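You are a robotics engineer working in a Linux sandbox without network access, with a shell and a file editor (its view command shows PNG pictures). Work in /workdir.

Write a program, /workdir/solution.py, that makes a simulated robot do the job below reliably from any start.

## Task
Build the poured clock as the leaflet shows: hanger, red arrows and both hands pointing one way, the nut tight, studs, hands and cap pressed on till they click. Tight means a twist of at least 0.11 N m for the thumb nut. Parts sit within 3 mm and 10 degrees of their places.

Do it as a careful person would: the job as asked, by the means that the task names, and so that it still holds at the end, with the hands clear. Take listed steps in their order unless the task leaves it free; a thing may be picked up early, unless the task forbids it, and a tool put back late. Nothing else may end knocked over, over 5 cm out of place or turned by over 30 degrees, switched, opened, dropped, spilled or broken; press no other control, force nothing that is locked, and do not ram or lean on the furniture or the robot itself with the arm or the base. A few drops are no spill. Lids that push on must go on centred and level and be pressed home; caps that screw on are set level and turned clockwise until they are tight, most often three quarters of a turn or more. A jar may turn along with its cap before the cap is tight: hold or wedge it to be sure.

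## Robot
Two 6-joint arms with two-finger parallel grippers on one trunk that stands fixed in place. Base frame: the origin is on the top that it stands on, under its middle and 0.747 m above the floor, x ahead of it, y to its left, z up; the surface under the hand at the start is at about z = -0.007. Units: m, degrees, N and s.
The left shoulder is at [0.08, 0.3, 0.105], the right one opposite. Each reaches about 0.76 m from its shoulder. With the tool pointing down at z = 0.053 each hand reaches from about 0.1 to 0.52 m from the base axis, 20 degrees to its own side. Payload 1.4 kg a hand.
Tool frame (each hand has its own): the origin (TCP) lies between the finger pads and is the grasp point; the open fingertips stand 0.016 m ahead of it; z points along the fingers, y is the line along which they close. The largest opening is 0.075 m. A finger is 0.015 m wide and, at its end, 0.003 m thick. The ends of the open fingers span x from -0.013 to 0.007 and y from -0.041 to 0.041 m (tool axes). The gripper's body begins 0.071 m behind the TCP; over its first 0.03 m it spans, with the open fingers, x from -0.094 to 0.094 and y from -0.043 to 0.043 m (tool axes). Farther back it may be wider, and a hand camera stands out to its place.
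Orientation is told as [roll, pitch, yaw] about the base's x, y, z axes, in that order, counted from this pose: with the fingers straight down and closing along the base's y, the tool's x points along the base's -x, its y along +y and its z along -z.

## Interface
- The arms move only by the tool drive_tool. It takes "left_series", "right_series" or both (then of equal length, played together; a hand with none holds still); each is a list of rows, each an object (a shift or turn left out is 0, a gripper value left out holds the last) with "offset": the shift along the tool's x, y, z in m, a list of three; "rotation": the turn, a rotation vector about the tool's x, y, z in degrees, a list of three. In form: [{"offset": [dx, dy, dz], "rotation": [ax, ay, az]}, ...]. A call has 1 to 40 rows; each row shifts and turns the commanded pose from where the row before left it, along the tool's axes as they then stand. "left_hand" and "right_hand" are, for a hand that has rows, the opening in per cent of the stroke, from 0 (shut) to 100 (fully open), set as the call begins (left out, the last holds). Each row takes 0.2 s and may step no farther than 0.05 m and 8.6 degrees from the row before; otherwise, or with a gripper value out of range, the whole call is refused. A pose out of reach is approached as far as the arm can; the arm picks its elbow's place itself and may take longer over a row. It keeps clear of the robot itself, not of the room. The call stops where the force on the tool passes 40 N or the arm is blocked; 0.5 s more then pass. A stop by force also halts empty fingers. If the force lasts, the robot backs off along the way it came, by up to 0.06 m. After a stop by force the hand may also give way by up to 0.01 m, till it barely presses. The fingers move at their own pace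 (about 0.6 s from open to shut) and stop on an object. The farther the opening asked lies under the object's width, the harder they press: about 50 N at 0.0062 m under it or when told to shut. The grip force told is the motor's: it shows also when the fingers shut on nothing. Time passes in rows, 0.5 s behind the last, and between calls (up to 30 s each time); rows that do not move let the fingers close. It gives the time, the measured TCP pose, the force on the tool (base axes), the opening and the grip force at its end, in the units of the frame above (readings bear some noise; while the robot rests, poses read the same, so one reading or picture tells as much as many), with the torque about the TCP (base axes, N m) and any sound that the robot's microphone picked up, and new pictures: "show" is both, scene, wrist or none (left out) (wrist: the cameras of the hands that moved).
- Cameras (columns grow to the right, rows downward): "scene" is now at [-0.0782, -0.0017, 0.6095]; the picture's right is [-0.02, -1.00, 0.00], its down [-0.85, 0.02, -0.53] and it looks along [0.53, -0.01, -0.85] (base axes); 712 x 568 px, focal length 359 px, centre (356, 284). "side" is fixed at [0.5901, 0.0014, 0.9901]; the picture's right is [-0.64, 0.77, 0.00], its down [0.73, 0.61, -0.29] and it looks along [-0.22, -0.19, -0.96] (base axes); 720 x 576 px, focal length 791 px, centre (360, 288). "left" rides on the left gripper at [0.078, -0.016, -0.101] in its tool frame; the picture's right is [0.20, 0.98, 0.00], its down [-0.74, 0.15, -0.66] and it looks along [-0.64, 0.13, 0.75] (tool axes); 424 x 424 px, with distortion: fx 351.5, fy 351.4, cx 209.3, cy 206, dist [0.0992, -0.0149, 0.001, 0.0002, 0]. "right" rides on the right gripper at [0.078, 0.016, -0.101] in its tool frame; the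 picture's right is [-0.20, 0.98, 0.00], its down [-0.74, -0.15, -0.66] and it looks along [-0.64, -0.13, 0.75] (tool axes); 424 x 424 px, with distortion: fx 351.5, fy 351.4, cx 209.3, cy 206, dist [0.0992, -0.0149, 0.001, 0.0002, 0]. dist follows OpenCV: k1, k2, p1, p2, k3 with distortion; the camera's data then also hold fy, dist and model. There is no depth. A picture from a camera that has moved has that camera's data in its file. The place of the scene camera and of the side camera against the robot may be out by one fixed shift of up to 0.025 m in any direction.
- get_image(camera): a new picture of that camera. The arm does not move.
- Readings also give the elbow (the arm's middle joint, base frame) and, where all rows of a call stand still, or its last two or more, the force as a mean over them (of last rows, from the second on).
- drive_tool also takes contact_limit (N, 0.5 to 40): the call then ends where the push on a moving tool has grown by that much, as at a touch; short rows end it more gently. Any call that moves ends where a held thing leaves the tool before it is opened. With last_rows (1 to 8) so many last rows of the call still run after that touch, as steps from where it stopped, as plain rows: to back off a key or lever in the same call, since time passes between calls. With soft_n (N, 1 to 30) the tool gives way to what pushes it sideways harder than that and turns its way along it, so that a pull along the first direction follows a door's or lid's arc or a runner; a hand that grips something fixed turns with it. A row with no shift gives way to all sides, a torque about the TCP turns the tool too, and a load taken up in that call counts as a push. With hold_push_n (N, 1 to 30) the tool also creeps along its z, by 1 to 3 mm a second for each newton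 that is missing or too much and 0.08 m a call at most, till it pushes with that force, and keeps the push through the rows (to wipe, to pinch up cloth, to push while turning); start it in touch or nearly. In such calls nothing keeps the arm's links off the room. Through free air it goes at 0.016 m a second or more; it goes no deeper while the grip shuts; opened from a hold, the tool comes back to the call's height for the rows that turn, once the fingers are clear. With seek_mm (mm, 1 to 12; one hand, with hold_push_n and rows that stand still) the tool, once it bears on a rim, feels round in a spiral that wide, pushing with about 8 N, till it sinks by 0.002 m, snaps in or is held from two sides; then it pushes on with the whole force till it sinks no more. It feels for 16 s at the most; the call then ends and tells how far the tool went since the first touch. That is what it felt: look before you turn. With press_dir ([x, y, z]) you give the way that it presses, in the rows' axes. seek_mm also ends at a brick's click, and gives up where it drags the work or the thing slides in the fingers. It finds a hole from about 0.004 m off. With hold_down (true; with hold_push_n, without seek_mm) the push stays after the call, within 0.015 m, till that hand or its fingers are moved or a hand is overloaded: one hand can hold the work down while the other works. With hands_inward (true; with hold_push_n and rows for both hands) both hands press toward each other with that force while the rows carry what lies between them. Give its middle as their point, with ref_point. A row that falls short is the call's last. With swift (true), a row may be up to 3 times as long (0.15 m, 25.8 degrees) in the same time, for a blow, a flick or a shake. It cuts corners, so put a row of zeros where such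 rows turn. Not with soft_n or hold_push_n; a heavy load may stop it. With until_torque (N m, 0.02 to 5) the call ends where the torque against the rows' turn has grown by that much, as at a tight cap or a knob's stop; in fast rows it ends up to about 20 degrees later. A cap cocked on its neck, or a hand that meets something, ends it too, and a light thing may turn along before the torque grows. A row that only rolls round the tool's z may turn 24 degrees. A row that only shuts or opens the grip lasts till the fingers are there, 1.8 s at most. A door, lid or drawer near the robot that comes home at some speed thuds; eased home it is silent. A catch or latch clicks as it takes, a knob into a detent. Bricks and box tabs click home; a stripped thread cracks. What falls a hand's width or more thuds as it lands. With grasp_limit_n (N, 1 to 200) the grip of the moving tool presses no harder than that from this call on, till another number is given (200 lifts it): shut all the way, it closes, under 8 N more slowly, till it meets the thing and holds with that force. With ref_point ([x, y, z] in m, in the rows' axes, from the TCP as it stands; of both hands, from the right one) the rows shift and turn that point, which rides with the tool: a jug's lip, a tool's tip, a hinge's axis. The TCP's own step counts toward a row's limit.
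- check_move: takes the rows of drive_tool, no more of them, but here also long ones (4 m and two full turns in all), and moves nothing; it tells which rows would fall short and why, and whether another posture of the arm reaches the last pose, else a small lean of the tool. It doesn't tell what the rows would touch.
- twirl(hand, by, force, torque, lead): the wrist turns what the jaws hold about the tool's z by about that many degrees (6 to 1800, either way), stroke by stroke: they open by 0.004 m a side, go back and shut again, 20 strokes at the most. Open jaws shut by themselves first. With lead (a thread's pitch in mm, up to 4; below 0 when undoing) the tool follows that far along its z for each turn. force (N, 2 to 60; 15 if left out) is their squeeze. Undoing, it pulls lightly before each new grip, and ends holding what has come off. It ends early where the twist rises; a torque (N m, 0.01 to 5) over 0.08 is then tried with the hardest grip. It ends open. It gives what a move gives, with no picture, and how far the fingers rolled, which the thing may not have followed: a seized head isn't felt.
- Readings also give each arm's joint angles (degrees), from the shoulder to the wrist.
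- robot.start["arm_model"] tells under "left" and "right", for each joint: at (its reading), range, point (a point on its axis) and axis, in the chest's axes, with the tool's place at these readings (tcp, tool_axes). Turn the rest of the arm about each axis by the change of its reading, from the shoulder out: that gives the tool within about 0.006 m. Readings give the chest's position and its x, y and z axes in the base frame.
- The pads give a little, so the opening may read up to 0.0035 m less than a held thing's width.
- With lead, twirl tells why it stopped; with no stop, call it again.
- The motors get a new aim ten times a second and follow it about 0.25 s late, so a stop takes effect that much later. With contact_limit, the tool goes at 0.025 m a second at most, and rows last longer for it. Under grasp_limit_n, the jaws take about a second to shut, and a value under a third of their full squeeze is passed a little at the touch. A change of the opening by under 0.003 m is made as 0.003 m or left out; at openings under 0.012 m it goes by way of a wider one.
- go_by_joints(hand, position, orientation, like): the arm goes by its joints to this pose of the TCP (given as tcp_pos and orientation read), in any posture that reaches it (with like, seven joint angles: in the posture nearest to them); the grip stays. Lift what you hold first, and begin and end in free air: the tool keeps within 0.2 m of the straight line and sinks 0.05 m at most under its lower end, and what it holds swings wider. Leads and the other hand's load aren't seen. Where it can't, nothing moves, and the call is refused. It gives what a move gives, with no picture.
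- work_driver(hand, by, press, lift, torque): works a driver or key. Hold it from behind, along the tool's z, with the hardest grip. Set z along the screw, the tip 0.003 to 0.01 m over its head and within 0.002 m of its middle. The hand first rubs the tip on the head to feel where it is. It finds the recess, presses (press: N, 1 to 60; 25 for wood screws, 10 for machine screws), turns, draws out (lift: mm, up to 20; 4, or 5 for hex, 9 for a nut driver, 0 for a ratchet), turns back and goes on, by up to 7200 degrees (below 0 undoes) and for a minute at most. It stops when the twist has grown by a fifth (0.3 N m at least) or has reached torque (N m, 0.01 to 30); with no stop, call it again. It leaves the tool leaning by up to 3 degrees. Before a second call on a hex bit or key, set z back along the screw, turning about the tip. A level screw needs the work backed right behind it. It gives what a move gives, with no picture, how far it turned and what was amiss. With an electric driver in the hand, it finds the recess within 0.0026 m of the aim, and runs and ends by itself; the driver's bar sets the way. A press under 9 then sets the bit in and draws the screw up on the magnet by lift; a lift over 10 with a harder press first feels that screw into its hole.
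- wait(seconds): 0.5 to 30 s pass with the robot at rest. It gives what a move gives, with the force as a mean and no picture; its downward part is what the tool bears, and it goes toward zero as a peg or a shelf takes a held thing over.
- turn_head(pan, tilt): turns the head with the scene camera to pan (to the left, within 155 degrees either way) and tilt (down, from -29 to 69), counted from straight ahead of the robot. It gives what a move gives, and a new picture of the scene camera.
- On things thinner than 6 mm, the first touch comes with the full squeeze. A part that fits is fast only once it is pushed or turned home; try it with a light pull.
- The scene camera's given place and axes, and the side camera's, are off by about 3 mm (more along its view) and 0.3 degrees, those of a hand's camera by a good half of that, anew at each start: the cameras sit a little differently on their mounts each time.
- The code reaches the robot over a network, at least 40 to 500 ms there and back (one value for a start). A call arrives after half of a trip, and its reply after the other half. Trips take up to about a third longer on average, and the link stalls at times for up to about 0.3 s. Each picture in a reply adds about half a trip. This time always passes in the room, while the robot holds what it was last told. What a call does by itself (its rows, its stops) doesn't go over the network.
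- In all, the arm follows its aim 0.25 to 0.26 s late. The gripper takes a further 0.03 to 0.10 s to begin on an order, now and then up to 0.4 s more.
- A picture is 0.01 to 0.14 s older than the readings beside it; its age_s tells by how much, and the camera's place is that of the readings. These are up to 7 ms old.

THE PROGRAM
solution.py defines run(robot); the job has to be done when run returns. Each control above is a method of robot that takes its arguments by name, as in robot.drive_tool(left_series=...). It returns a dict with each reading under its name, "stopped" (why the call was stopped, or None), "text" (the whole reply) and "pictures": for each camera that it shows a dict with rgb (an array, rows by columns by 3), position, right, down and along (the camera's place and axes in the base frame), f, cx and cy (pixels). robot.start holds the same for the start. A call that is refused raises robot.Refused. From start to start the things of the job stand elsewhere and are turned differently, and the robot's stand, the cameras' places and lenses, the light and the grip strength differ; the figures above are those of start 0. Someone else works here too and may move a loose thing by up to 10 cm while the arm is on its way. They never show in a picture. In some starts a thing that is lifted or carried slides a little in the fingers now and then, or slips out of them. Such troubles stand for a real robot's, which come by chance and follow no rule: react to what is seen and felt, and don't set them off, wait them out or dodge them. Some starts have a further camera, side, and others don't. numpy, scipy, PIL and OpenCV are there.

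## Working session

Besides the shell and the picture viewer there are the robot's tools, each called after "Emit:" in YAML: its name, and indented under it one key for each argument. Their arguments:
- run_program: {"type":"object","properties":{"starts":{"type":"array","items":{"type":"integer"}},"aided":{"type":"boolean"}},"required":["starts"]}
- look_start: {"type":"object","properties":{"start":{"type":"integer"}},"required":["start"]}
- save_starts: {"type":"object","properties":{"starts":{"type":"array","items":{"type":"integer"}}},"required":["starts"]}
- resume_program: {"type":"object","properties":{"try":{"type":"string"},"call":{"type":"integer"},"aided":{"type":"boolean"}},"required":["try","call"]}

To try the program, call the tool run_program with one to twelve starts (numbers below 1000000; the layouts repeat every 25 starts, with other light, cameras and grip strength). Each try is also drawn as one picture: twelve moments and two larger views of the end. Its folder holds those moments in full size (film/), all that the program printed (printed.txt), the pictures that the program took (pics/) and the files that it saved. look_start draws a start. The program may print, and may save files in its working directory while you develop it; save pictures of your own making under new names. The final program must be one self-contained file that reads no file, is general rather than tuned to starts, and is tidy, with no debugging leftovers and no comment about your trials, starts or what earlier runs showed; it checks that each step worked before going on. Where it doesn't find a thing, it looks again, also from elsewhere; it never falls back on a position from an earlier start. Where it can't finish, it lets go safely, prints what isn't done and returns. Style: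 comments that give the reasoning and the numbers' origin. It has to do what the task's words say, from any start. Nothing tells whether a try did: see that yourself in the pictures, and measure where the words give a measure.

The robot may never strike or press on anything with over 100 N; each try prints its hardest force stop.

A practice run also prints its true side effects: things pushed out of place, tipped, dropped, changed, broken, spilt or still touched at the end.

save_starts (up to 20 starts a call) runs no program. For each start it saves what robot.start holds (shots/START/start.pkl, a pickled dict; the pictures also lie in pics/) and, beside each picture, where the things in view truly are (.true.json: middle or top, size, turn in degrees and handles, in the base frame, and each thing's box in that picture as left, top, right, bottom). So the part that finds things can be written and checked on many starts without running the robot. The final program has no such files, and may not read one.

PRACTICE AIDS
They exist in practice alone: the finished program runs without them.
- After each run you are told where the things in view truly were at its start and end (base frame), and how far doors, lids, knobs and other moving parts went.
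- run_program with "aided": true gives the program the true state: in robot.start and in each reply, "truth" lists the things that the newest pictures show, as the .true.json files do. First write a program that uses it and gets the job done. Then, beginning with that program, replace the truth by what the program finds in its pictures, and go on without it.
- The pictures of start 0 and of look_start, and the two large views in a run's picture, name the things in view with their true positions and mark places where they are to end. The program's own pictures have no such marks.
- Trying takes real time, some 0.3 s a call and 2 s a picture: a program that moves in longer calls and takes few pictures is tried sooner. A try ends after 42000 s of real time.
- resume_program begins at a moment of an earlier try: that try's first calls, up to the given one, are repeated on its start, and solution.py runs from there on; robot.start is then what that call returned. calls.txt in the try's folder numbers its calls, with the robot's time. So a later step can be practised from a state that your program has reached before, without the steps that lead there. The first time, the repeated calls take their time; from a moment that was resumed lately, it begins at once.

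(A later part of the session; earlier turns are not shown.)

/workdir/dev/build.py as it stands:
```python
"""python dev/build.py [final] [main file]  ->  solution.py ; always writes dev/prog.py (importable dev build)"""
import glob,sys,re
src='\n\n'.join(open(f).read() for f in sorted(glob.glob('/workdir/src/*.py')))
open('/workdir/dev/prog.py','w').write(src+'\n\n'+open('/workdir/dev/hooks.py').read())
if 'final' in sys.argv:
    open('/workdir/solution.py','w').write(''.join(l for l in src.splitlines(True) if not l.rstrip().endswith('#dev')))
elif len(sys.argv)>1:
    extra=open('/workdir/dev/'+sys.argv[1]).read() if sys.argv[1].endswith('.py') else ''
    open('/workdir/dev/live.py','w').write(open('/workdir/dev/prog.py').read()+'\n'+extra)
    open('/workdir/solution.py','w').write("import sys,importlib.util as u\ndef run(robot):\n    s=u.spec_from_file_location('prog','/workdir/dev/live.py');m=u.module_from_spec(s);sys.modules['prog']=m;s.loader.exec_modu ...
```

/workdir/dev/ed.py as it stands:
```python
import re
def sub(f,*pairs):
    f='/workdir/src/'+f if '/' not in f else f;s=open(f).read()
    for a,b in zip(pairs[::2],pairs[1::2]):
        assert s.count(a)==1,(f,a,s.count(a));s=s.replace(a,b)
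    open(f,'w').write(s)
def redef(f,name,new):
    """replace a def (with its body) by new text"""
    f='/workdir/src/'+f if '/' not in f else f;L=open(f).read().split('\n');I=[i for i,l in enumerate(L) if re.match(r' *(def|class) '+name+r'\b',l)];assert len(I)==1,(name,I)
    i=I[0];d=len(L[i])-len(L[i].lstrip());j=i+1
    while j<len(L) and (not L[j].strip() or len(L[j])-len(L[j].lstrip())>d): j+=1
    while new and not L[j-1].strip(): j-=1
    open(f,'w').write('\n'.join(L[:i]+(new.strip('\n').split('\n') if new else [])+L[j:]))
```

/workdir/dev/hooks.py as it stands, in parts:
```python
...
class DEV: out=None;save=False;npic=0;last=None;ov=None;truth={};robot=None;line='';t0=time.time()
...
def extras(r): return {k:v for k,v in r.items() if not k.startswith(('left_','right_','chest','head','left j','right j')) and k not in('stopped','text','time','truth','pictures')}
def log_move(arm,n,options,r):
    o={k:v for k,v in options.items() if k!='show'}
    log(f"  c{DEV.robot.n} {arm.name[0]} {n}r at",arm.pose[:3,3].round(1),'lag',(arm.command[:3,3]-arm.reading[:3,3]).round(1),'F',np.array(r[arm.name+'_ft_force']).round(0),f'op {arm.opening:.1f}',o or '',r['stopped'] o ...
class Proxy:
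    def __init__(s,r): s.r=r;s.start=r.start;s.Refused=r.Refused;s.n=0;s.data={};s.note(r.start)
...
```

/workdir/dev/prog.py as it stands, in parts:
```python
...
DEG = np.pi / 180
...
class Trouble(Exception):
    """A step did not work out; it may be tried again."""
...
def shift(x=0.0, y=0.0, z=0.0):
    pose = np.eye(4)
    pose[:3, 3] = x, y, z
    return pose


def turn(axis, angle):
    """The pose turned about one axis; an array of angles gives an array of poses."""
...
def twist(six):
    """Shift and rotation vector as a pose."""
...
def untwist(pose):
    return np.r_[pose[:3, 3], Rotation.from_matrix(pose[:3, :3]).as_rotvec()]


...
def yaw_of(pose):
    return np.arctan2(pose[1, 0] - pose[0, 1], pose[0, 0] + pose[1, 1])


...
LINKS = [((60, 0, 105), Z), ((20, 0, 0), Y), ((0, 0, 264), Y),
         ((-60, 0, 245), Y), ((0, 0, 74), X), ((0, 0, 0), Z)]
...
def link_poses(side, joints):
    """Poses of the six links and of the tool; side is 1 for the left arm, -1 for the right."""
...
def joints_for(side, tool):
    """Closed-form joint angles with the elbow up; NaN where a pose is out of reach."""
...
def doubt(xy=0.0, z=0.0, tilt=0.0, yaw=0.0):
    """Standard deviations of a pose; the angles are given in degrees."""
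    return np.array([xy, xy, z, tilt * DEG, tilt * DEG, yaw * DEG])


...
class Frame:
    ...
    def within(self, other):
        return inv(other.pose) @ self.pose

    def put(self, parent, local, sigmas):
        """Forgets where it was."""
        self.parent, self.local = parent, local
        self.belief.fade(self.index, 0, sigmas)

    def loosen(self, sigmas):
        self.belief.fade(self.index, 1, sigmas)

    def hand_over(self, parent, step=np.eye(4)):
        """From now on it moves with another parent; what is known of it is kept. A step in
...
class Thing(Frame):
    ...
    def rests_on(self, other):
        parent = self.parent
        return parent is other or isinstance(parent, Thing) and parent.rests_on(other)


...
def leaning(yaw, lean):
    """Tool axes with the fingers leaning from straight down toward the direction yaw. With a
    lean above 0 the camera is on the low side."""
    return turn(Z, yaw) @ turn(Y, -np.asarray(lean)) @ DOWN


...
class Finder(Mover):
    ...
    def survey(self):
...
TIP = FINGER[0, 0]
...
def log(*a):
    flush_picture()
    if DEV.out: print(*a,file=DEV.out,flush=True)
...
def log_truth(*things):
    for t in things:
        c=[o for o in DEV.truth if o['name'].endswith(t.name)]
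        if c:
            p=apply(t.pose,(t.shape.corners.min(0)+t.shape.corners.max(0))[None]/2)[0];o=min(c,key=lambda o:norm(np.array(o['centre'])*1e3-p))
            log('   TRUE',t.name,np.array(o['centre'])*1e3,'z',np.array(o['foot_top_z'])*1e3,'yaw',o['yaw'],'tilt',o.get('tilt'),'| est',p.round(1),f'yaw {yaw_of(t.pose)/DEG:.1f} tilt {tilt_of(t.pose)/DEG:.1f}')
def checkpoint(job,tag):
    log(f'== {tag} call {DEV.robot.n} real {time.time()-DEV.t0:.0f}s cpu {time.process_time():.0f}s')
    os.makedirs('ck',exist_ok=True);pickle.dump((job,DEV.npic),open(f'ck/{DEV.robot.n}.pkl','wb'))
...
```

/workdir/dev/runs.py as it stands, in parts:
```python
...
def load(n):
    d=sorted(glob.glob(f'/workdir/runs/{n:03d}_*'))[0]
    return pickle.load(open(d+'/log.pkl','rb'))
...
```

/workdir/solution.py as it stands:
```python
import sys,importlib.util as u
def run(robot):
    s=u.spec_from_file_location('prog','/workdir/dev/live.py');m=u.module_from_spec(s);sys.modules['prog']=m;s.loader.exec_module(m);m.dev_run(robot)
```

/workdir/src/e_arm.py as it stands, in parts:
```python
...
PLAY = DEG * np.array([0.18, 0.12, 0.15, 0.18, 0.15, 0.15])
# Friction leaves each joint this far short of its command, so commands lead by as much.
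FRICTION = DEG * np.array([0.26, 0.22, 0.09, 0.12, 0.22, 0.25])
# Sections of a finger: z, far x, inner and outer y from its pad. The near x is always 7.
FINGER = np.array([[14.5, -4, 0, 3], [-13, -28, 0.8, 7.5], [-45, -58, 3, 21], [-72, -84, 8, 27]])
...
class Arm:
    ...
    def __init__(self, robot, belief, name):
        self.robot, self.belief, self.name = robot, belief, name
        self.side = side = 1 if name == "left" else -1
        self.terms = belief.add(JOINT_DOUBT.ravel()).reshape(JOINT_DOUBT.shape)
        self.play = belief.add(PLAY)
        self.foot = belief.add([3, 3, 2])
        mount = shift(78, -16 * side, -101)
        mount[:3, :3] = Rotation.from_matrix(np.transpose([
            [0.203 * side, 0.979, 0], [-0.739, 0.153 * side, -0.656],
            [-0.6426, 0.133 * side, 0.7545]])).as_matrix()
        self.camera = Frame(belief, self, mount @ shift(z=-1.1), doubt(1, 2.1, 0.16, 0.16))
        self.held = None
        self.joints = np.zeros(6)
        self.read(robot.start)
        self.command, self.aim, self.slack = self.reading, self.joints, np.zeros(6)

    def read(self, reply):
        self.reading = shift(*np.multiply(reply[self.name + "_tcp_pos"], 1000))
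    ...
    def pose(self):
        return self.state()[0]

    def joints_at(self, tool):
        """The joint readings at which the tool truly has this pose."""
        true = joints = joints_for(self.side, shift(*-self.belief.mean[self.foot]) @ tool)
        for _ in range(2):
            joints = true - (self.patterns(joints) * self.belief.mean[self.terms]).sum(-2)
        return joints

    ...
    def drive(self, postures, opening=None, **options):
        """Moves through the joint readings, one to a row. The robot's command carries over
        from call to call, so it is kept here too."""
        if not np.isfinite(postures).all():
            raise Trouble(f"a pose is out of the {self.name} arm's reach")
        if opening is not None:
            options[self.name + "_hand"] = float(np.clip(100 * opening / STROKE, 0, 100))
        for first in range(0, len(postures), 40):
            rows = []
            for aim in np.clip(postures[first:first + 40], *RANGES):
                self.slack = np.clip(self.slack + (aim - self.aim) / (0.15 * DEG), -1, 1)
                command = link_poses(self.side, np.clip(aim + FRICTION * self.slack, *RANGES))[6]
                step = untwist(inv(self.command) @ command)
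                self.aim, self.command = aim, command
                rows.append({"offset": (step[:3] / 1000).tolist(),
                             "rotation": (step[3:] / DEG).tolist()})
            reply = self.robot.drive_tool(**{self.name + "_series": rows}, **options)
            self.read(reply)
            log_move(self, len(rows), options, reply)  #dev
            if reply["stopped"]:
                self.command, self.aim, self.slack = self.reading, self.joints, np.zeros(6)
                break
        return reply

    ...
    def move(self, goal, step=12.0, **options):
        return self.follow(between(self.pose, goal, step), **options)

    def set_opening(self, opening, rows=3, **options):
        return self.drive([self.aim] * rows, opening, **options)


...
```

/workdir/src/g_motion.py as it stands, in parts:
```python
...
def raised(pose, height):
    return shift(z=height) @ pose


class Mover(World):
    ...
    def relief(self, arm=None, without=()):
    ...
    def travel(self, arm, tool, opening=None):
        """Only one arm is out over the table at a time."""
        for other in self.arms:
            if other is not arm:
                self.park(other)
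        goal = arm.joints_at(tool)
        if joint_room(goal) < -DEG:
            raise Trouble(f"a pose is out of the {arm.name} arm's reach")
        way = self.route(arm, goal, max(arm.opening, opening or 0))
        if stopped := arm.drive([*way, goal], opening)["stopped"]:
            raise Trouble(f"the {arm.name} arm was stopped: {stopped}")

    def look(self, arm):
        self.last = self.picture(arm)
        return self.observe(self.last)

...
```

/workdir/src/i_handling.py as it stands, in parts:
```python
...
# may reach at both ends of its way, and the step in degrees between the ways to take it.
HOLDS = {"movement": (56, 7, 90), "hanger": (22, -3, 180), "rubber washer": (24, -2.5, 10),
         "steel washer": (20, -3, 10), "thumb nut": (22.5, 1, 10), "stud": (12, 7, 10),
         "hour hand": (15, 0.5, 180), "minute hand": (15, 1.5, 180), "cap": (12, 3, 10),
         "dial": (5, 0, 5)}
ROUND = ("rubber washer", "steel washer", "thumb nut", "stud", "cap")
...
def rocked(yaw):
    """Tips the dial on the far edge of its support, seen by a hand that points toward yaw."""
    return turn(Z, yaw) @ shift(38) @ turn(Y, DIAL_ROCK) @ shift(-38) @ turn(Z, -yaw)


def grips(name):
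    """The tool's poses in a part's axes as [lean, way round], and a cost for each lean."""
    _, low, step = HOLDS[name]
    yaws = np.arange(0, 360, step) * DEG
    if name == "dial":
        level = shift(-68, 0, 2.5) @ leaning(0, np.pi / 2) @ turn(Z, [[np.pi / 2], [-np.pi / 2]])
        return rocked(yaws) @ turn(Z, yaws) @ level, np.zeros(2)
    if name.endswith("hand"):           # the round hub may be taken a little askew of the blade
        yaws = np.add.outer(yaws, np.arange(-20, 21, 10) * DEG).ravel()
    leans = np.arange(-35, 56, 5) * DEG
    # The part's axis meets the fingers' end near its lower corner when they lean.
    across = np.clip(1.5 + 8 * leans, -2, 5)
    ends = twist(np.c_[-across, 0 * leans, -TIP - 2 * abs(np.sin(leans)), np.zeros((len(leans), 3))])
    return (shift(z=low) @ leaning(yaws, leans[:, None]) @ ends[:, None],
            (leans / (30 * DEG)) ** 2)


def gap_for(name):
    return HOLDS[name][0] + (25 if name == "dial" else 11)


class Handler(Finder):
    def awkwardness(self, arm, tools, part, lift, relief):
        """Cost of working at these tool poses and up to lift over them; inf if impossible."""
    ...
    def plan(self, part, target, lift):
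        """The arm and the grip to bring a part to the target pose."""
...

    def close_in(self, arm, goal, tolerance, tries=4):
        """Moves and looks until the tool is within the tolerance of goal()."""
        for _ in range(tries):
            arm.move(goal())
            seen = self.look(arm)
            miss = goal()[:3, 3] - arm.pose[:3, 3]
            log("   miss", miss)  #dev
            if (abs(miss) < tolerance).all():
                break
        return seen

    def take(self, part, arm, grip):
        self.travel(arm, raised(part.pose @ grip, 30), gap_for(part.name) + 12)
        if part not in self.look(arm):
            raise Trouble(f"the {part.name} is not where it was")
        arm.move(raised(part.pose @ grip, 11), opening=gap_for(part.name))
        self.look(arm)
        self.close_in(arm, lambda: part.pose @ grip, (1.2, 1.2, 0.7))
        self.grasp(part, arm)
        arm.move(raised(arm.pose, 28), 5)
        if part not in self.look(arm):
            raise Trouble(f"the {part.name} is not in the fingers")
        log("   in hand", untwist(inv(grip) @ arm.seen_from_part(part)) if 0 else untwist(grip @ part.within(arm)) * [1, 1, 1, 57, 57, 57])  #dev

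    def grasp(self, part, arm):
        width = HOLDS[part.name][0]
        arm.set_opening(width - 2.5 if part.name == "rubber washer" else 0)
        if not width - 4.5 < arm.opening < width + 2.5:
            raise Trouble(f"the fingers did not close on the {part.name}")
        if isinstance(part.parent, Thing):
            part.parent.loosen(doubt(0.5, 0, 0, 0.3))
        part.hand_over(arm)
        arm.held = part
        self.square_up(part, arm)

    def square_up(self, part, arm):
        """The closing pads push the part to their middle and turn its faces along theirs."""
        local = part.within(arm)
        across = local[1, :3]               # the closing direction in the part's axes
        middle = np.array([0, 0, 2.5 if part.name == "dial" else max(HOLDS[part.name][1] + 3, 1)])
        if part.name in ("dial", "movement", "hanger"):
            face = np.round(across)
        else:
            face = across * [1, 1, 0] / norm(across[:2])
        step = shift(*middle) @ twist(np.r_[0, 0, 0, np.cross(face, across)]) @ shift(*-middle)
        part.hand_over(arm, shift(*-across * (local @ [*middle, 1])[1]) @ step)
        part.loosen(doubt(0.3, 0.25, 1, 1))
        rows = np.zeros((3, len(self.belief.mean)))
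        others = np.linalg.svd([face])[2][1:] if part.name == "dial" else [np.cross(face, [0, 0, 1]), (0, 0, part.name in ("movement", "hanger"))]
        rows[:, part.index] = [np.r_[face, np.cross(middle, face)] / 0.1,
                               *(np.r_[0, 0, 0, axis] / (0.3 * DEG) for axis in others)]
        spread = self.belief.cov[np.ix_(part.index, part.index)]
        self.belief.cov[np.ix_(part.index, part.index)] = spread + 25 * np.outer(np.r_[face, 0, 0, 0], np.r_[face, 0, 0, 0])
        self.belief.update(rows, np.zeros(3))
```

View /workdir/v/a.png

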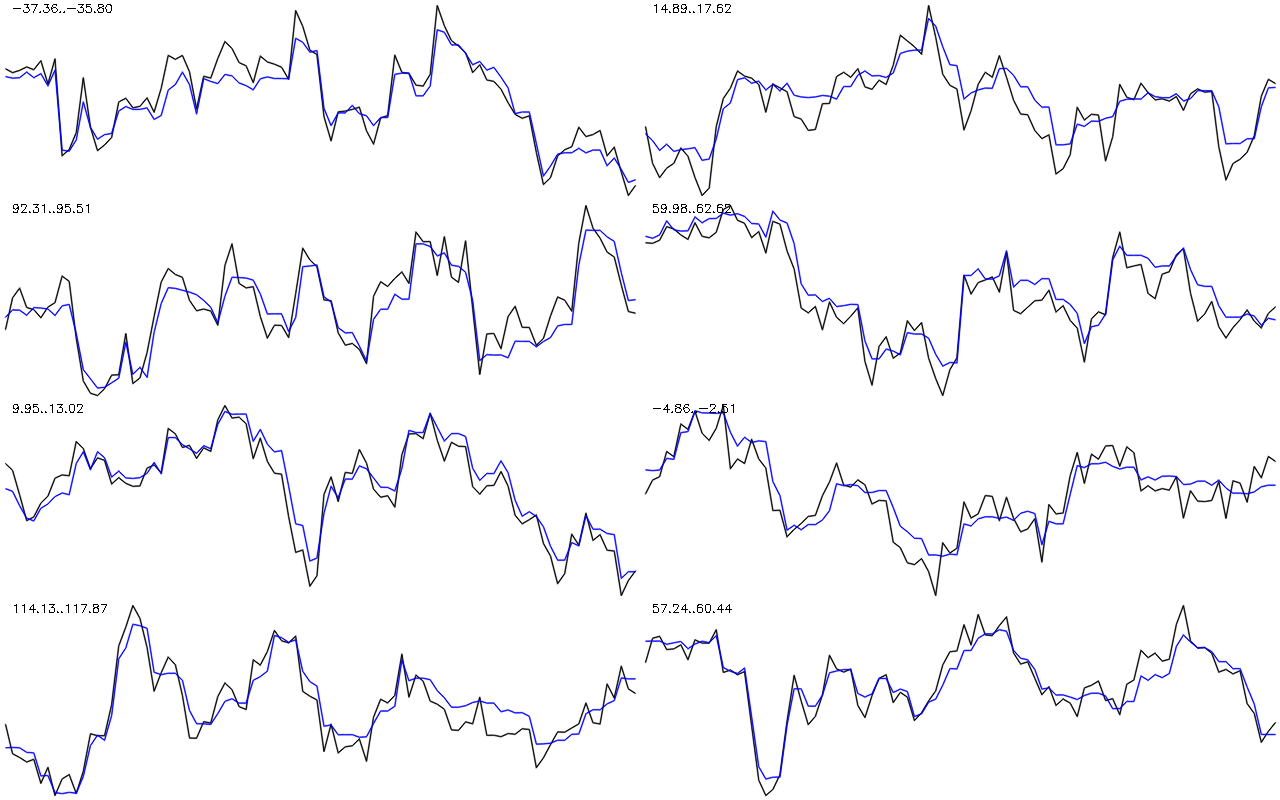

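```bash
cd /workdir/dev && cat > /tmp/e.py <<'E'
from ed import *
sub('e_arm.py','''# Friction leaves each joint this far short of its command, so commands lead by as much.
FRICTION = DEG * np.array([0.26, 0.22, 0.09, 0.12, 0.22, 0.25])
''','''# Friction leaves each joint this far short of its command, so commands lead by as much. The
# lead builds up over the joint's first travel. Both were measured with small steps.
FRICTION = DEG * np.array([0.18, 0.28, 0.27, 0.20, 0.15, 0.20])
FRICTION_TRAVEL = DEG * np.array([0.17, 0.05, 0.05, 0.07, 0.05, 0.07])
''','''        self.command, self.aim, self.slack = self.reading, self.joints, np.zeros(6)

    def read''','''        self.restart()

    def restart(self):
        """After a stop, or a call that steers itself, the robot's command is where the arm is."""
        self.command, self.aim = self.reading, self.joints
        self.slack = self.trim = np.zeros(6)

    def read''','''(aim - self.aim) / (0.15 * DEG), -1, 1)''','''(aim - self.aim) / FRICTION_TRAVEL, -1, 1)''',
'''                self.command, self.aim, self.slack = self.reading, self.joints, np.zeros(6)
''','''                self.restart()
''')
redef('e_arm.py','follow','''
    def follow(self, poses, free=True, **options):
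        """Moves through true poses. If the tool is free, what it is off its aim is the last
        move's error, and is taken out; if it bears on something, it is a push."""
        if free:
            self.trim = np.clip(self.aim - self.joints_at(self.pose), -1.5 * DEG, 1.5 * DEG)
        return self.drive(self.joints_at(np.array([*poses, poses[-1]])) + self.trim, **options)
''')
sub('i_handling.py','''"hanger": (22, -3, 180), "rubber washer": (24, -2.5, 10),
         "steel washer": (20, -3, 10),''','''"hanger": (22, -2, 180), "rubber washer": (24, -1.5, 10),
         "steel washer": (20, -2, 10),''','''    yaws = np.arange(0, 360, step) * DEG
    if name == "dial":''','''    yaws = np.arange(90, 450, step) * DEG
    if name == "dial":''','''untwist(inv(grip) @ arm.seen_from_part(part)) if 0 else ''','')
redef('i_handling.py','square_up','''
    def square_up(self, part, arm):
        """The closing pads push the part to their middle and turn its faces along theirs."""
        local = part.within(arm)
        across = local[1, :3]               # the closing direction in the part's axes
        middle = np.array([0, 0, 2.5 if part.name == "dial" else HOLDS[part.name][1] + 3])
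        flat_sided = part.name in ("dial", "movement", "hanger")
        face = np.round(across) if flat_sided else across * [1, 1, 0] / norm(across[:2])
        step = shift(*middle) @ twist(np.r_[0, 0, 0, np.cross(face, across)]) @ shift(*-middle)
        part.hand_over(arm, shift(*-across * (local @ [*middle, 1])[1]) @ step)
        part.loosen(doubt(0.4, 0.25, 1, 1))
''')
redef('i_handling.py','close_in','''
    def close_in(self, arm, goal, tolerance, tries=4):
        """Moves and looks until the tool is within the tolerance of goal()."""
        for _ in range(tries):
            arm.move(goal())
            seen = self.look(arm)
            miss = goal()[:3, 3] - arm.pose[:3, 3]
            log("   miss", miss)  #dev
            if miss[2] < -3:
                raise Trouble(f"the {arm.name} hand came down on something")
            if (abs(miss) < tolerance).all():
                break
        return seen
''')
sub('g_motion.py','''        if stopped := arm.drive([*way, goal], opening)["stopped"]:''','''        arm.trim = np.zeros(6)
        if stopped := arm.drive([*way, goal], opening)["stopped"]:''')
E
PYTHONPATH=. python /tmp/e.py; cat > m1.py <<'E'
def lower(j,arm,p,seat,ledge,end):
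    goal=lambda h:seat()@shift(z=h)@inv(p.within(arm))
    j.close_in(arm,lambda:goal(ledge+2),(.45,.45,1.2))
    push=np.zeros(3);free=True;stuck=0
    for k in range(25):
        off=(inv(seat())@p.pose)[:3,3];h=off[2]
        log('   off',off,'push',push,'stuck',stuck);log_truth(p)
        if h<end+.6 or stuck>5: break
        if not free: push=np.clip(push-.5*seat()[:3,:3]@(off*[1,1,0]),-2,2)
        g=shift(*push)@goal(max(h-4,end-1.5))
        if stuck:
            t=np.arange(1,37);r=(0.6+.4*stuck)*np.sin(t*np.pi/3);a=t*np.pi/36
            arm.follow([shift(x*np.cos(b),x*np.sin(b))@g for x,b in zip(r,a)],False)
        else: arm.move(g,1.5,free=free)
        free=False;j.look(arm)
        stuck=stuck+1 if (inv(seat())@p.pose)[2,3]>h-1 else 0
def main(robot,j):
    if not j: j=Handler(robot);j.survey();checkpoint(j,'surveyed')
    H=j.kit['holder'];M=j.kit['movement']
    for name,z,ledges in(('movement',12,[6.2]),('hanger',29,[40,21.6]),('rubber washer',30.2,[38.8,20.4]),('dial',33.2,[36,17.4]),('steel washer',38.2,[30.8,12.4])):
        p=j.kit[name]
        if p.rests_on(H): continue
        if isinstance(p.parent,Arm): arm=p.parent
        else: arm,grip=j.plan(p,H.pose@shift(z=z),ledges[0]+15);j.take(p,arm,grip);log_truth(p);checkpoint(j,'held '+name)
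        spin=np.eye(4)
        if name in ROUND:
            A=np.arange(0,360,5)*DEG;spin=turn(Z,A[j.awkwardness(arm,H.pose@shift(z=z+5)@turn(Z,A)@inv(p.within(arm)),p,ledges[0]+15,j.relief(arm)).argmin()])
        if name=='dial': d=inv(p.within(arm))[:3,2];spin=rocked(np.arctan2(d[1],d[0]))
        seat=(lambda:H.pose@shift(z=z)) if name=='movement' else (lambda:M.pose@shift(z=z-12)@spin)
        goal=lambda h:raised(seat(),h)@inv(p.within(arm))
        j.travel(arm,goal(ledges[0]+18));j.look(arm)
        for l in ledges[:-1]: j.close_in(arm,lambda:goal(l+2.5),1.5)
        lower(j,arm,p,seat,ledges[-1],max(0,-HOLDS[name][1]))
        p.hand_over(H if name=='movement' else M);arm.held=None
        arm.set_opening(gap_for(name));L=p.within(p.parent);p.put(p.parent,shift(z=12 if name=='movement' else z-12)@turn(Z,yaw_of(L)),doubt(.4,.1,.1,1.5))
        if name=='dial': arm.move(arm.pose@shift(z=-35),8,free=False)
        arm.move(raised(arm.pose,55),8,free=False);j.look(arm);log_truth(p);checkpoint(j,'put '+name)
E
python build.py m1.py; rm -rf ../runs/00[3-8]*/ov
```

```text
(no output)
```

Emit:
run_program:
  starts: [7]
  aided: true

```text
start 7: the program ran to its end; ended at 165 s after 89 calls; force stops 0; side effects: none; picture: runs/010_start7/film.png
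truly, at the start (base frame, m): clock holder middle [0.336, 0.043, 0.012], turned 177.0 degrees; clock movement middle [0.144, 0.11, 0.024], turned -157.0 degrees; steel hanger middle [0.378, -0.145, 0.014], turned -87.0 degrees; rubber washer middle [0.24, -0.152, 0.015], turned -177.0 degrees; poured dial middle [0.278, 0.254, 0.033], turned -174.0 degrees; steel washer middle [0.242, -0.202, 0.015], turned -177.0 degrees; thumb nut middle [0.245, -0.252, 0.018], turned -177.0 degrees; hour stud middle [0.177, -0.104, 0.003], turned -33.0 degrees; hour stud middle [0.191, -0.219, 0.003], turned 3.0 degrees; hour stud middle [0.474, -0.099, 0.003], turned -26.0 degrees; hour stud middle [0.248, -0.332, 0.003], turned -30.0 degrees; hour hand middle [0.399, -0.209, 0.017], turned 93.0 degrees; minute hand middle [0.388, -0.259, 0.017], turned 93.0 degrees; red cap middle [0.144, -0.146, 0.002], turned -157.0 degrees; parts board middle [0.328, -0.208, 0.008], turned -87.0 degrees; leaflet middle [0.612, 0.135, 0.128], turned -92.0 degrees
truly, at the end (base frame, m): clock holder middle [0.336, 0.043, 0.012], turned 177.0 degrees; clock movement middle [0.336, 0.056, 0.036], turned 177.0 degrees; steel hanger middle [0.378, -0.145, 0.014], turned -87.0 degrees; rubber washer middle [0.24, -0.152, 0.015], turned -177.0 degrees; poured dial middle [0.278, 0.254, 0.033], turned -174.0 degrees; steel washer middle [0.242, -0.202, 0.015], turned -177.0 degrees; thumb nut middle [0.245, -0.252, 0.018], turned -177.0 degrees; hour stud middle [0.177, -0.104, 0.003], turned -33.0 degrees; hour stud middle [0.191, -0.219, 0.003], turned 3.0 degrees; hour stud middle [0.474, -0.099, 0.003], turned -26.0 degrees; hour stud middle [0.248, -0.332, 0.003], turned -30.0 degrees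; hour hand middle [0.399, -0.209, 0.017], turned 93.0 degrees; minute hand middle [0.388, -0.259, 0.017], turned 93.0 degrees; red cap middle [0.144, -0.146, 0.002], turned -157.0 degrees; parts board middle [0.328, -0.208, 0.008], turned -87.0 degrees; leaflet middle [0.612, 0.135, 0.128], turned -92.0 degrees
Traceback (most recent call last):
  File "/workdir/dev/live.py", line 1491, in dev_run
    try: main(DEV.robot,job)
         ~~~~^^^^^^^^^^^^^^^
  File "/workdir/dev/live.py", line 1520, in main
    else: arm,grip=j.plan(p,H.pose@shift(z=z),ledges[0]+15);j.take(p,arm,grip);log_truth(p);checkpoint(j,'held '+name)
                                                            ~~~~~~^^^^^^^^^^^^
  File "/workdir/dev/live.py", line 1405, in take
    self.close_in(arm, lambda: part.pose @ grip, (1.2, 1.2, 0.7))
    ~~~~~~~~~~~~~^^^^^^^^^^^^^^^^^^^^^^^^^^^^^^^^^^^^^^^^^^^^^^^^
  File "/workdir/dev/live.py", line 1394, in close_in
    raise Trouble(f"the {arm.name} hand came down on something")
prog.Trouble: the left hand came down on something
```

```bash
cd /workdir && dev/L '010*' 'surveyed' 'Traceb' 150 | grep -v '^ p'
```

```text
== surveyed call 43 real 49s cpu 10s
plan movement 0 7 1 0.22591775657178362 [28 14] [29 28]
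 c44 l 23r at [141.6 113.5 47.9] lag [-1.1 1.4 -2.5] F [-1 1 -0] op 75.0 
 c46 l 3r at [138.7 111 27.9] lag [0.7 0.9 -2.3] F [0 1 1] op 67.0 
 c48 l 2r at [141.8 112.6 15.4] lag [0.7 1.4 -1.3] F [-0 -0 1] op 67.0 
 miss [-0.17 -0.04 1.46]
 c50 l 2r at [142.2 112.5 17.6] lag [1.3 -0.9 1.7] F [-0 0 -0] op 67.0 
 miss [-1.22 -0.09 -0.92]
 c52 l 2r at [141.4 112.8 16.5] lag [-0.1 -0.3 -0.4] F [0 1 -1] op 67.0 
 miss [-0.75 -0.47 0.03]
 c54 l 3r at [141.8 112.6 16.7] lag [0.2 0.1 -0.5] F [0 2 1] op 55.0 
 c55 l 7r at [141.4 112.2 45 ] lag [0.8 -0.3 1.2] F [0 -0 -0] op 55.0 
 in hand [0.61 -0.23 -0.18 0.06 -0.33 0 ]
 TRUE movement [143 110 53] z [24 81] yaw -157.0 tilt 0 | est [139.7 111.4 52.2] yaw -157.1 tilt 0.4
== held movement call 56 real 60s cpu 11s
 c57 l 7r at [337 56.2 52.6] lag [-0.4 1 -0.4] F [-2 0 -1] op 55.0 
 c59 l 3r at [333.8 56.9 35.4] lag [-1.2 0 -1.8] F [1 -1 1] op 55.0 
 miss [1.05 -1.23 0.7 ]
 c61 l 2r at [335.5 55.7 36.3] lag [-0.7 -0.4 0.2] F [-1 0 -1] op 55.0 
 miss [-0.94 0.25 -0.09]
 c63 l 2r at [333.7 55.8 35.7] lag [-0.3 -0.4 1.9] F [1 -1 -0] op 55.0 
 miss [0.63 -0.63 0.7 ]
 c65 l 2r at [334.7 55.6 37.6] lag [0.1 -0.4 0 ] F [-1 1 -1] op 55.0 
 miss [0.01 0.27 -0.97]
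 off [-0.05 0.33 9.17] push [0 0 0] stuck 0
 TRUE movement [335 55 46] z [18 75] yaw 177.0 tilt 1 | est [333.1 56.1 45.1] yaw 176.7 tilt 0.2
 c67 l 4r at [334.5 56.6 33.8] lag [0 0 -2.5] F [1 -0 1] op 55.0 
 off [0.84 -0.29 5.57] push [0 0 0] stuck 0
 TRUE movement [335 55 43] z [14 72] yaw 177.0 tilt 1 | est [332.3 56.7 41.5] yaw 176.8 tilt 0.1
 c69 l 4r at [334.5 56.3 33.8] lag [0.3 -0 -5.8] F [-0 0 1] op 55.0 
 off [0.79 -0.3 5.25] push [0.41 -0.17 -0 ] stuck 1
 TRUE movement [335 55 43] z [14 71] yaw 177.0 tilt 1 | est [332.4 56.8 41.2] yaw 176.8 tilt 0.1
 c71 l 37r at [334.7 56.4 33.8] lag [0.6 -0.1 -2.7] F [1 0 1] op 55.0 
 off [0.84 -0.15 5.24] push [0.8 -0.34 -0 ] stuck 2
 TRUE movement [335 55 42] z [14 71] yaw 177.0 tilt 0 | est [332.4 56.6 41.2] yaw 176.8 tilt 0.2
 c73 l 37r at [334.4 56.4 33.9] lag [1.4 -0.8 -2.8] F [0 1 1] op 55.0 
 off [0.87 -0.23 5.3 ] push [1.21 -0.44 -0 ] stuck 3
 TRUE movement [335 55 42] z [14 71] yaw 177.0 tilt 0 | est [332.4 56.7 41.3] yaw 176.8 tilt 0.2
 c75 l 37r at [334.7 56.4 33.9] lag [1.5 -1.2 -2.8] F [-1 1 0] op 55.0 
 off [0.65 -0.22 5.28] push [1.64 -0.58 -0 ] stuck 4
 TRUE movement [335 55 42] z [14 71] yaw 177.0 tilt 0 | est [332.6 56.7 41.3] yaw 176.7 tilt 0.3
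 c77 l 37r at [336.3 56.2 29.6] lag [0.1 -1.5 1.3] F [1 -1 0] op 55.0 
 off [-0.96 -0.66 0.79] push [1.96 -0.71 -0 ] stuck 0
 TRUE movement [337 56 38] z [9 67] yaw 177.0 tilt 0 | est [334.3 56.9 36.8] yaw 177.0 tilt 0.4
 c79 l 3r at [335 55.9 27.6] lag [-0 -1.3 -3.1] F [2 -1 1] op 55.0 
 off [-0.5 -0.83 -0.71] push [1.46 -1.01 -0 ] stuck 0
 TRUE movement [336 56 36] z [8 65] yaw 177.0 tilt 0 | est [333.8 57.1 35.3] yaw 177.0 tilt 0.4
 c81 l 3r at [335.7 56.6 28 ] lag [-0 -1.2 -3.1] F [0 0 2] op 67.0 
 c82 l 8r at [335.9 57.5 82.4] lag [-0 -1.2 3.3] F [-0 0 0] op 67.0 
 TRUE movement [336 56 36] z [8 65] yaw 177.0 tilt 0 | est [333.2 57 36 ] yaw 176.5 tilt 0.1
== put movement call 83 real 107s cpu 13s
plan hanger 0 13 0 2.099408529280231 [10 14] [15 10]
 c84 l 7r at [344.1 -145.9 57.2] lag [1.3 -0.3 -1.1] F [-1 4 -1] op 45.0 
 c86 l 3r at [348.3 -144.7 35.2] lag [2.6 -0.4 5.1] F [2 -2 1] op 33.0 
 c88 l 2r at [347.6 -146.4 31.1] lag [1.3 -0.9 1.4] F [0 -2 0] op 33.0 
 miss [-1.28 0.07 -3.66]
Traceback (most recent call last):
```

```bash
cd /workdir/dev && cat > /tmp/e.py <<'E'
from ed import *
sub('/workdir/dev/hooks.py','''def log_move(arm,n,options,r):
''','''def log_move(arm,n,options,r):
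    if DEV.save:
        with open('moves.pkl','ab') as f: pickle.dump(dict(n=DEV.robot.n,rows=n,side=arm.side,aim=arm.aim,slack=arm.slack,cmd=joints_for(arm.side,arm.command),q=arm.joints,F=r[arm.name+'_ft_force'],T=r[arm.name+'_wrist_torque'],trim=arm.trim,t=r['time'],stopped=r['stopped']),f)
''')
E
PYTHONPATH=. python /tmp/e.py; cat > m2.py <<'E'
def main(robot,j):
    a=j.arms[0];z=j.table.pose[2,3];rng=np.random.default_rng(0)
    for P,lean,roll in(((330,430),0,0),((400,470),30,0),((300,440),0,80)):
        T=shift(*P,z)@leaning(np.arctan2(P[1]-300,P[0]-60)+roll*DEG,lean*DEG)@shift(z=-TIP-2*np.sin(lean*DEG))
        j.travel(a,raised(T,12),0);F0=FRICTION.copy();FRICTION[:]=0;a.trim=np.zeros(6)
        for d in [(0,0,5),(0,0,0),(0,0,-4),(0,0,-8),(0,0,-14),(0,0,-20),(6,0,-20),(12,0,-20),(0,0,-20),(-12,0,-20),(0,0,-20),(0,6,-20),(0,12,-20),(0,0,-20),(0,-12,-20),(0,0,-20),(0,0,-8),(0,0,10)]:
            a.follow([shift(*d)@T],False)
            if d==(0,0,-20):
                for e in np.eye(6)[rng.permutation(6)[:2]]: a.drive([a.aim+e*DEG*1.5]*2)
        FRICTION[:]=F0;a.move(raised(T,50))
E
python build.py m2.py; echo "010_start7 43" > resume.txt
```

```text
(no output)
```

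Emit:
resume_program:
  try: "010_start7"
  call: 43
  aided: true

```text
start 7: the program ran to its end; ended at 201 s after 90 calls; force stops 0; side effects: none; picture: runs/011_start7/film.png
truly, at the start (base frame, m): clock holder middle [0.336, 0.043, 0.012], turned 177.0 degrees; clock movement middle [0.144, 0.11, 0.024], turned -157.0 degrees; steel hanger middle [0.378, -0.145, 0.014], turned -87.0 degrees; rubber washer middle [0.24, -0.152, 0.015], turned -177.0 degrees; poured dial middle [0.278, 0.254, 0.033], turned -174.0 degrees; steel washer middle [0.242, -0.202, 0.015], turned -177.0 degrees; thumb nut middle [0.245, -0.252, 0.018], turned -177.0 degrees; hour stud middle [0.177, -0.104, 0.003], turned -33.0 degrees; hour stud middle [0.191, -0.219, 0.003], turned 3.0 degrees; hour stud middle [0.474, -0.099, 0.003], turned -26.0 degrees; hour stud middle [0.248, -0.332, 0.003], turned -30.0 degrees; hour hand middle [0.399, -0.209, 0.017], turned 93.0 degrees; minute hand middle [0.388, -0.259, 0.017], turned 93.0 degrees; red cap middle [0.144, -0.146, 0.002], turned -157.0 degrees; parts board middle [0.328, -0.208, 0.008], turned -87.0 degrees; leaflet middle [0.612, 0.135, 0.128], turned -92.0 degrees
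truly, at the end (base frame, m): clock holder middle [0.336, 0.043, 0.012], turned 177.0 degrees; clock movement middle [0.144, 0.11, 0.024], turned -157.0 degrees; steel hanger middle [0.378, -0.145, 0.014], turned -87.0 degrees; rubber washer middle [0.24, -0.152, 0.015], turned -177.0 degrees; poured dial middle [0.278, 0.254, 0.033], turned -174.0 degrees; steel washer middle [0.242, -0.202, 0.015], turned -177.0 degrees; thumb nut middle [0.245, -0.252, 0.018], turned -177.0 degrees; hour stud middle [0.177, -0.104, 0.003], turned -33.0 degrees; hour stud middle [0.191, -0.219, 0.003], turned 3.0 degrees; hour stud middle [0.474, -0.099, 0.003], turned -26.0 degrees; hour stud middle [0.248, -0.332, 0.003], turned -30.0 degrees; hour hand middle [0.399, -0.209, 0.017], turned 93.0 degrees; minute hand middle [0.388, -0.259, 0.017], turned 93.0 degrees; red cap middle [0.144, -0.146, 0.002], turned -157.0 degrees; parts board middle [0.328, -0.208, 0.008], turned -87.0 degrees; leaflet middle [0.612, 0.135, 0.128], turned -92.0 degrees
```

```bash
cd /workdir/dev && ./L '011*' 'c44' | cut -c1-70 | head -50; cat > mv.py <<'E'
import pickle,glob,numpy as np
from prog import *
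def moves(g):
    out=[]
    for f in sorted(glob.glob(f'/workdir/runs/{g}/moves.pkl')):
        with open(f,'rb') as h:
            while 1:
                try: out.append(pickle.load(h));out[-1]['run']=f.split('/')[3]
                except EOFError: break
    return out
def jac(side,q):
    L=np.array(link_poses(side,q));A=np.array([l[:3,a] for l,(_,a) in zip(L,LINKS)])
    return np.c_[np.cross(A,L[6,:3,3]-L[:6,:3,3])/1000,A].T
if __name__=='__main__':
    M=moves(sys.argv[1]);tau=np.array([-jac(m['side'],m['q']).T@np.r_[m['F'],m['T']] for m in M]);e=np.array([m['cmd']-m['q'] for m in M])
    for j in range(6):
        p=np.polyfit(e[:,j],tau[:,j],1);print(j+1,'kp %.1f  inv %.1f off %.2f res %.2f range e %.2f deg'%(p[0],1/np.polyfit(tau[:,j],e[:,j],1)[0],p[1],(np.polyval(p,e[:,j])-tau[:,j]).std(),np.ptp(e[:,j])/DEG))
E
python mv.py '011*'
```

```text
 c44 l 25r at [327.7 429.4 23.1] lag [-0.6 0.2 -2.9] F [-2 -1 1] op 0.
 c45 l 2r at [329.5 429.2 17.4] lag [0.4 0.8 -2.2] F [1 -1 0] op 0.0 
 c46 l 2r at [329.1 429.4 12.7] lag [0.8 0.7 -2.5] F [-0 0 1] op 0.0 
 c47 l 2r at [329.7 429.9 10.3] lag [0.2 0.2 -4.1] F [0 1 2] op 0.0 
 c48 l 2r at [329.9 429.6 10 ] lag [-0.1 0.4 -7.8] F [1 0 5] op 0.0 
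 c49 l 2r at [329.7 429.8 9.9] lag [0.1 0.1 -13.8] F [2 0 8] op 0.0 
 c50 l 2r at [329.5 429.9 9.7] lag [0.2 -0 -19.6] F [2 1 12] op 0.0 
 c51 l 2r at [329.2 429.8 9.7] lag [-5.1 -2.7 -18.5] F [2 0 10] op 0.0
 c52 l 2r at [329.2 429.2 9.2] lag [-13.5 -6.3 -22.5] F [2 -0 13] op 0
 c53 l 2r at [330.6 428.8 9.4] lag [5.2 1.2 -19.2] F [-4 -0 10] op 0.0
 c54 l 2r at [331.3 428.6 9.5] lag [10.7 1.4 -19.1] F [-4 1 10] op 0.0
 c55 l 2r at [330 429.1 9.5] lag [-0.2 0.8 -19.4] F [1 0 12] op 0.0 
 c56 l 2r at [330 428.7 9.5] lag [1.6 -2.7 -19.2] F [0 1 11] op 0.0 
 c57 l 2r at [330 428.5 9.4] lag [1.1 -1.5 -19.2] F [1 0 11] op 0.0 
 c58 l 2r at [328 430.2 9.6] lag [-10.5 -0.5 -19.9] F [2 -0 13] op 0.0
 c59 l 2r at [329.6 429.3 9.4] lag [0.1 0.6 -19.4] F [-2 -1 12] op 0.0
 c60 l 2r at [329.6 429.3 9.5] lag [-5.5 -2.2 -18.3] F [1 1 11] op 0.0
 c61 l 2r at [329.2 429.2 9.3] lag [-13.5 -6.3 -22.6] F [3 1 15] op 0.
 c62 l 2r at [329.1 431.2 9.4] lag [0.6 4.7 -19.4] F [-0 -2 11] op 0.0
 c63 l 2r at [329.3 431.9 9.5] lag [0.5 10.1 -19.5] F [-1 -3 10] op 0.
 c64 l 2r at [329.7 429.5 9.5] lag [0 0.4 -19.5] F [1 2 11] op 0.0 
 c65 l 2r at [329.8 429.3 9.5] lag [-0.6 1.6 -19.5] F [-1 -0 12] op 0.
 c66 l 2r at [330 428.7 9.5] lag [1.1 -1.7 -19.4] F [0 1 12] op 0.0 
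 c67 l 2r at [330.2 427.1 9.6] lag [-0.5 -9.3 -19.5] F [0 4 11] op 0.0
 c68 l 2r at [329.3 429.6 9.4] lag [0.4 0.3 -19.3] F [-2 -0 11] op 0.0
 c69 l 2r at [329.3 429.6 9.4] lag [-0.1 1.3 -19.4] F [-0 0 10] op 0.0
 c70 l 2r at [329.6 429.2 9.4] lag [1.5 -2.2 -19.2] F [-2 0 11] op 0.0
 c71 l 2r at [329.2 429.9 10.2] lag [0.6 0 -8 ] F [-2 -2 2] op 0.0 
 c72 l 2r at [329 428.7 20.2] lag [1 1.3 0.1] F [-2 -0 -0] op 0.0 
 c73 l 5r at [330.5 431.2 60.7] lag [0.6 1.5 2.1] F [1 -1 -1] op 0.0 
 c74 l 6r at [392 465.5 21.3] lag [0.1 2.1 0.5] F [0 -0 0] op 0.0 
 c75 l 2r at [394.1 466.5 18 ] lag [-1.1 -0 -3.9] F [-1 0 2] op 0.0 
 c76 l 2r at [393.2 465.8 12 ] lag [-0.2 0.7 -2.9] F [0 1 1] op 0.0 
 c77 l 2r at [393 466.4 9.5] lag [-0 0.1 -4.5] F [-2 -0 4] op 0.0 
 c78 l 2r at [393.4 465.5 9.5] lag [-0.5 1 -8.5] F [-2 -1 6] op 0.0 
 c79 l 2r at [393.2 465.8 9.1] lag [-0.4 0.6 -14.2] F [-4 -2 11] op 0.
 c80 l 2r at [392.8 466.4 8.5] lag [-0.1 -0 -19.9] F [-4 -1 14] op 0.0
 c81 l 2r at [392.5 465.9 8.1] lag [-8.4 -4 -27.1] F [-4 -2 16] op 0.0
 c82 l 2r at [392.4 465.7 7.6] lag [-11.2 -5.2 -35.7] F [-8 -4 20] op 
 c83 l 2r at [393.4 465.4 8.4] lag [5.4 1 -19.6] F [-7 -4 15] op 0.0 
 c84 l 2r at [394.5 464.7 8.5] lag [10.3 1.8 -19.5] F [-10 -4 17] op 0
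 c85 l 2r at [392.8 466.3 8.8] lag [-0.1 0.1 -20.1] F [-4 -2 14] op 0.
 c86 l 2r at [393.1 465.6 8.7] lag [1.5 -3.1 -19.9] F [-7 -2 13] op 0.
 c87 l 2r at [393.6 464.6 8.7] lag [0.6 -1.1 -19.9] F [-5 -2 11] op 0.
 c88 l 2r at [391.7 467.2 8.7] lag [-11 -0.8 -20.4] F [-2 -3 11] op 0.
 c89 l 2r at [393.4 465.1 8.5] lag [-0.7 1.3 -19.9] F [-8 -3 13] op 0.
 c90 l 2r at [392.3 467.9 8.5] lag [-4.1 7.2 -20 ] F [-4 -4 11] op 0.0
 c91 l 2r at [392.2 468.1 8.5] lag [-4.4 8.1 -20 ] F [-6 -5 11] op 0.0
 c92 l 2r at [392.7 467.5 8.4] lag [0.1 4.9 -19.8] F [-9 -4 15] op 0.0
 c93 l 2r at [392.4 468.5 8.6] lag [0.4 10 -19.9] F [-8 -5 15] op 0.0 
1 kp 50.9  inv 76.7 off -0.04 res 0.24 range e 2.08 deg
2 kp 74.2  inv 84.9 off -0.04 res 0.59 range e 5.47 deg
3 kp 80.0  inv 92.2 off 0.19 res 0.43 range e 3.22 deg
4 kp 9.9  inv 31.2 off 0.11 res 0.34 range e 5.32 deg
5 kp 10.7  inv 18.8 off -0.03 res 0.13 range e 4.36 deg
6 kp 6.1  inv 13.3 off 0.01 res 0.05 range e 2.16 deg
```

```bash
cd /workdir/dev && python -c "
from mv import *
M=moves('011*')
for m in M[3:26]+M[34:46]:
    print(m['n'],((m['cmd']-m['q'])/DEG).round(2),(-jac(m['side'],m['q']).T@np.r_[m['F'],m['T']]).round(2),m['T'])
" | sed 's/  */ /g'; tail -5 ../runs/011_start7/log.txt
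```

```text
47 [-0.03 0.66 0.14 -0.52 -0.02 0.2 ] [-0.09 0.64 0.63 0.1 0.05 -0.02] [0.01, 0.0, -0.01]
48 [ 0.03 0.99 0.61 -1.3 -0.02 0.26] [ 0.06 1.37 1.15 0.01 -0.03 0. ] [0.02, 0.02, -0.01]
49 [-0.03 1.74 1.09 -2.31 -0.02 0.2 ] [ 0.26 2.4 2.13 0.04 -0.19 0.07] [-0.03, 0.1, 0.01]
50 [-0.06 2.34 1.71 -3.53 -0.02 0.17] [ 0.1 3.75 3.2 0.07 -0.13 0.05] [0.0, 0.03, 0.01]
51 [-0.11 2.49 1.52 -1.89 -0.12 0.11] [ 0.21 3.03 2.48 -0.08 -0.12 0.06] [0.04, 0.09, 0.01]
52 [ 0.02 2.77 2.55 -1.4 -0.02 0.25] [ 0.29 3.8 3.05 -0.14 -0.2 0.04] [0.0, 0.08, -0.02]
53 [-0.17 2.65 1. -3.83 0.08 -0.05] [-0.33 2.65 0.87 -1.21 0.15 -0.08] [0.0, 0.0, -0.04]
54 [-0.33 2.63 0.75 -4.66 0.47 -0.21] [-0.68 2.62 0.89 -1.07 0.34 -0.09] [0.06, -0.1, 0.0]
55 [ 0.3 2.32 1.69 -3.49 0.38 0.42] [ 0.02 3.51 2.69 -0.3 -0.02 0.05] [0.0, 0.15, 0.02]
56 [ 0.19 2.51 1.46 -3.25 1.48 0.12] [-0.24 3.18 2.33 -0.3 0.07 0.01] [0.0, 0.03, 0.02]
57 [ 0.16 2.56 1.36 -3.16 1.04 0.39] [-0.09 3.14 2.34 -0.33 -0.02 0.09] [-0.01, 0.12, 0.07]
58 [ 0.54 2.78 1.66 -1.34 -0.49 0.16] [ 0.4 3.8 3.23 0.05 -0.28 0.05] [-0.01, 0.05, -0.03]
59 [-0.11 3.05 0.79 -2.54 -0.44 -0.28] [-0.13 3.01 1.38 -1.05 -0.01 -0.03] [-0.04, 0.03, -0.03]
60 [-0.11 2.52 1.44 -1.75 -0.44 -0.28] [-0.15 3.05 2.36 -0.2 0.05 -0.04] [0.0, 0.07, -0.04]
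61 [-0.09 2.76 2.58 -1.43 -0.33 -0.16] [ 0.22 4.52 4.02 0.22 -0.18 0.02] [0.01, 0.06, -0.04]
62 [ 0.08 2.56 1.24 -3.53 -1.14 0.2 ] [ 0.56 2.96 1.58 -0.89 -0.4 0.18] [-0.03, 0.13, 0.06]
63 [ 0.52 2.63 1.03 -3.83 -1.84 0.74] [ 0.56 2.48 1.02 -0.95 -0.42 0.13] [-0.02, 0.0, 0.02]
64 [-0.5 2.3 1.7 -3.51 -1.14 -0.38] [-0.42 3.19 2.65 -0.11 0.16 -0.09] [-0.06, 0.13, -0.06]
65 [-0.12 2.28 1.73 -3.54 -0.65 0.6 ] [-0.07 3.23 2. -0.64 -0.05 0.03] [-0.02, 0.03, 0.01]
66 [-0.11 2.54 1.42 -3.23 0.53 0.12] [-0.27 3.42 2.5 -0.39 0.06 0.03] [-0.03, 0.11, 0.03]
67 [-0.55 2.56 1.65 -2.47 1.61 -0.92] [-1.01 3.31 2.84 0.06 0.48 -0.17] [-0.08, 0.01, -0.03]
68 [ 0.35 2.91 0.95 -2.74 0.68 0.27] [-0.15 2.83 1.49 -0.79 0.07 -0. ] [0.02, 0.03, 0.01]
69 [ 0.37 2.89 0.98 -2.78 0.44 0.7 ] [-0.16 2.7 1.77 -0.52 -0.01 0.07] [-0.07, 0.1, 0.07]
78 [ 0.13 1.18 0.62 -1.46 -0.04 0.11] [-0.16 2.03 1.17 0.06 0.03 0.01] [-0.01, 0.0, 0.01]
79 [ 0.07 1.88 1.26 -2.77 -0.07 0.05] [-0.04 3.35 1.53 -0.2 -0.01 -0.01] [0.03, 0.03, 0.0]
80 [-0.04 2.97 1.16 -3.14 -0.08 0.05] [-0.13 4.6 2.91 0.27 0. -0. ] [-0.05, 0.15, 0.0]
81 [-0. 3.38 1.8 -2.09 -0.11 -0.01] [ 0.15 5.04 3.22 0.35 -0.11 0.02] [-0.04, 0.17, 0.0]
82 [ 0.02 4.8 1.81 -2.12 -0.1 0.01] [ 0.26 6.36 3.13 -0.15 -0.21 0.05] [0.0, 0.04, 0.0]
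83 [-0.28 3.58 0.5 -3.7 -0.19 -0.33] [ 0.27 4.46 1.62 -0.64 -0.11 0.05] [0.03, 0.15, 0.04]
84 [-0.34 3.91 0.33 -4.77 0.08 -0.56] [-0.06 5. 1.34 -1.08 -0.02 -0.01] [-0.01, 0.08, -0.01]
85 [ 0.15 2.82 1.52 -3.65 0.32 0.03] [ 0.1 4.27 2.37 -0.03 -0.06 0.04] [-0.04, 0.19, 0.03]
86 [-0.04 2.88 1.39 -3.48 1.12 0.04] [-0.35 3.87 1.36 -0.56 0.12 0.01] [0.01, 0.08, 0.05]
87 [-0.01 2.96 1.23 -3.27 0.43 0.13] [-0.15 3.47 1.49 -0.31 0.01 -0.04] [-0.01, 0.09, -0.03]
88 [ 0.38 2.18 1.54 -0.86 -0.7 -0.15] [ 0.61 3.61 2.19 0.17 -0.3 0.05] [-0.01, 0.16, -0.01]
89 [ 0.01 3.15 0.81 -2.68 -0.51 -0.16] [-0.42 3.76 1. -0.72 0.12 -0.07] [0.02, 0.02, -0.03]
  c130 l 2r at [298.6 441.    9.5] lag [-10.1  -1.5 -25. ] F [-0. -1. 14.] op 0.0   
  c131 l 2r at [299.8 438.8  10.5] lag [ 0.1  1.  -8.4] F [-2. -1.  3.] op 0.0   
  c132 l 2r at [298.9 438.9  20.9] lag [ 1.1  1.1 -0.6] F [ 2.  2. -1.] op 0.0   
  c133 l 5r at [299.4 440.6  60.3] lag [2.6 0.6 1.6] F [-1. -0. -1.] op 0.0   
end 133 calls 22 pictures real 59s cpu 1s
```

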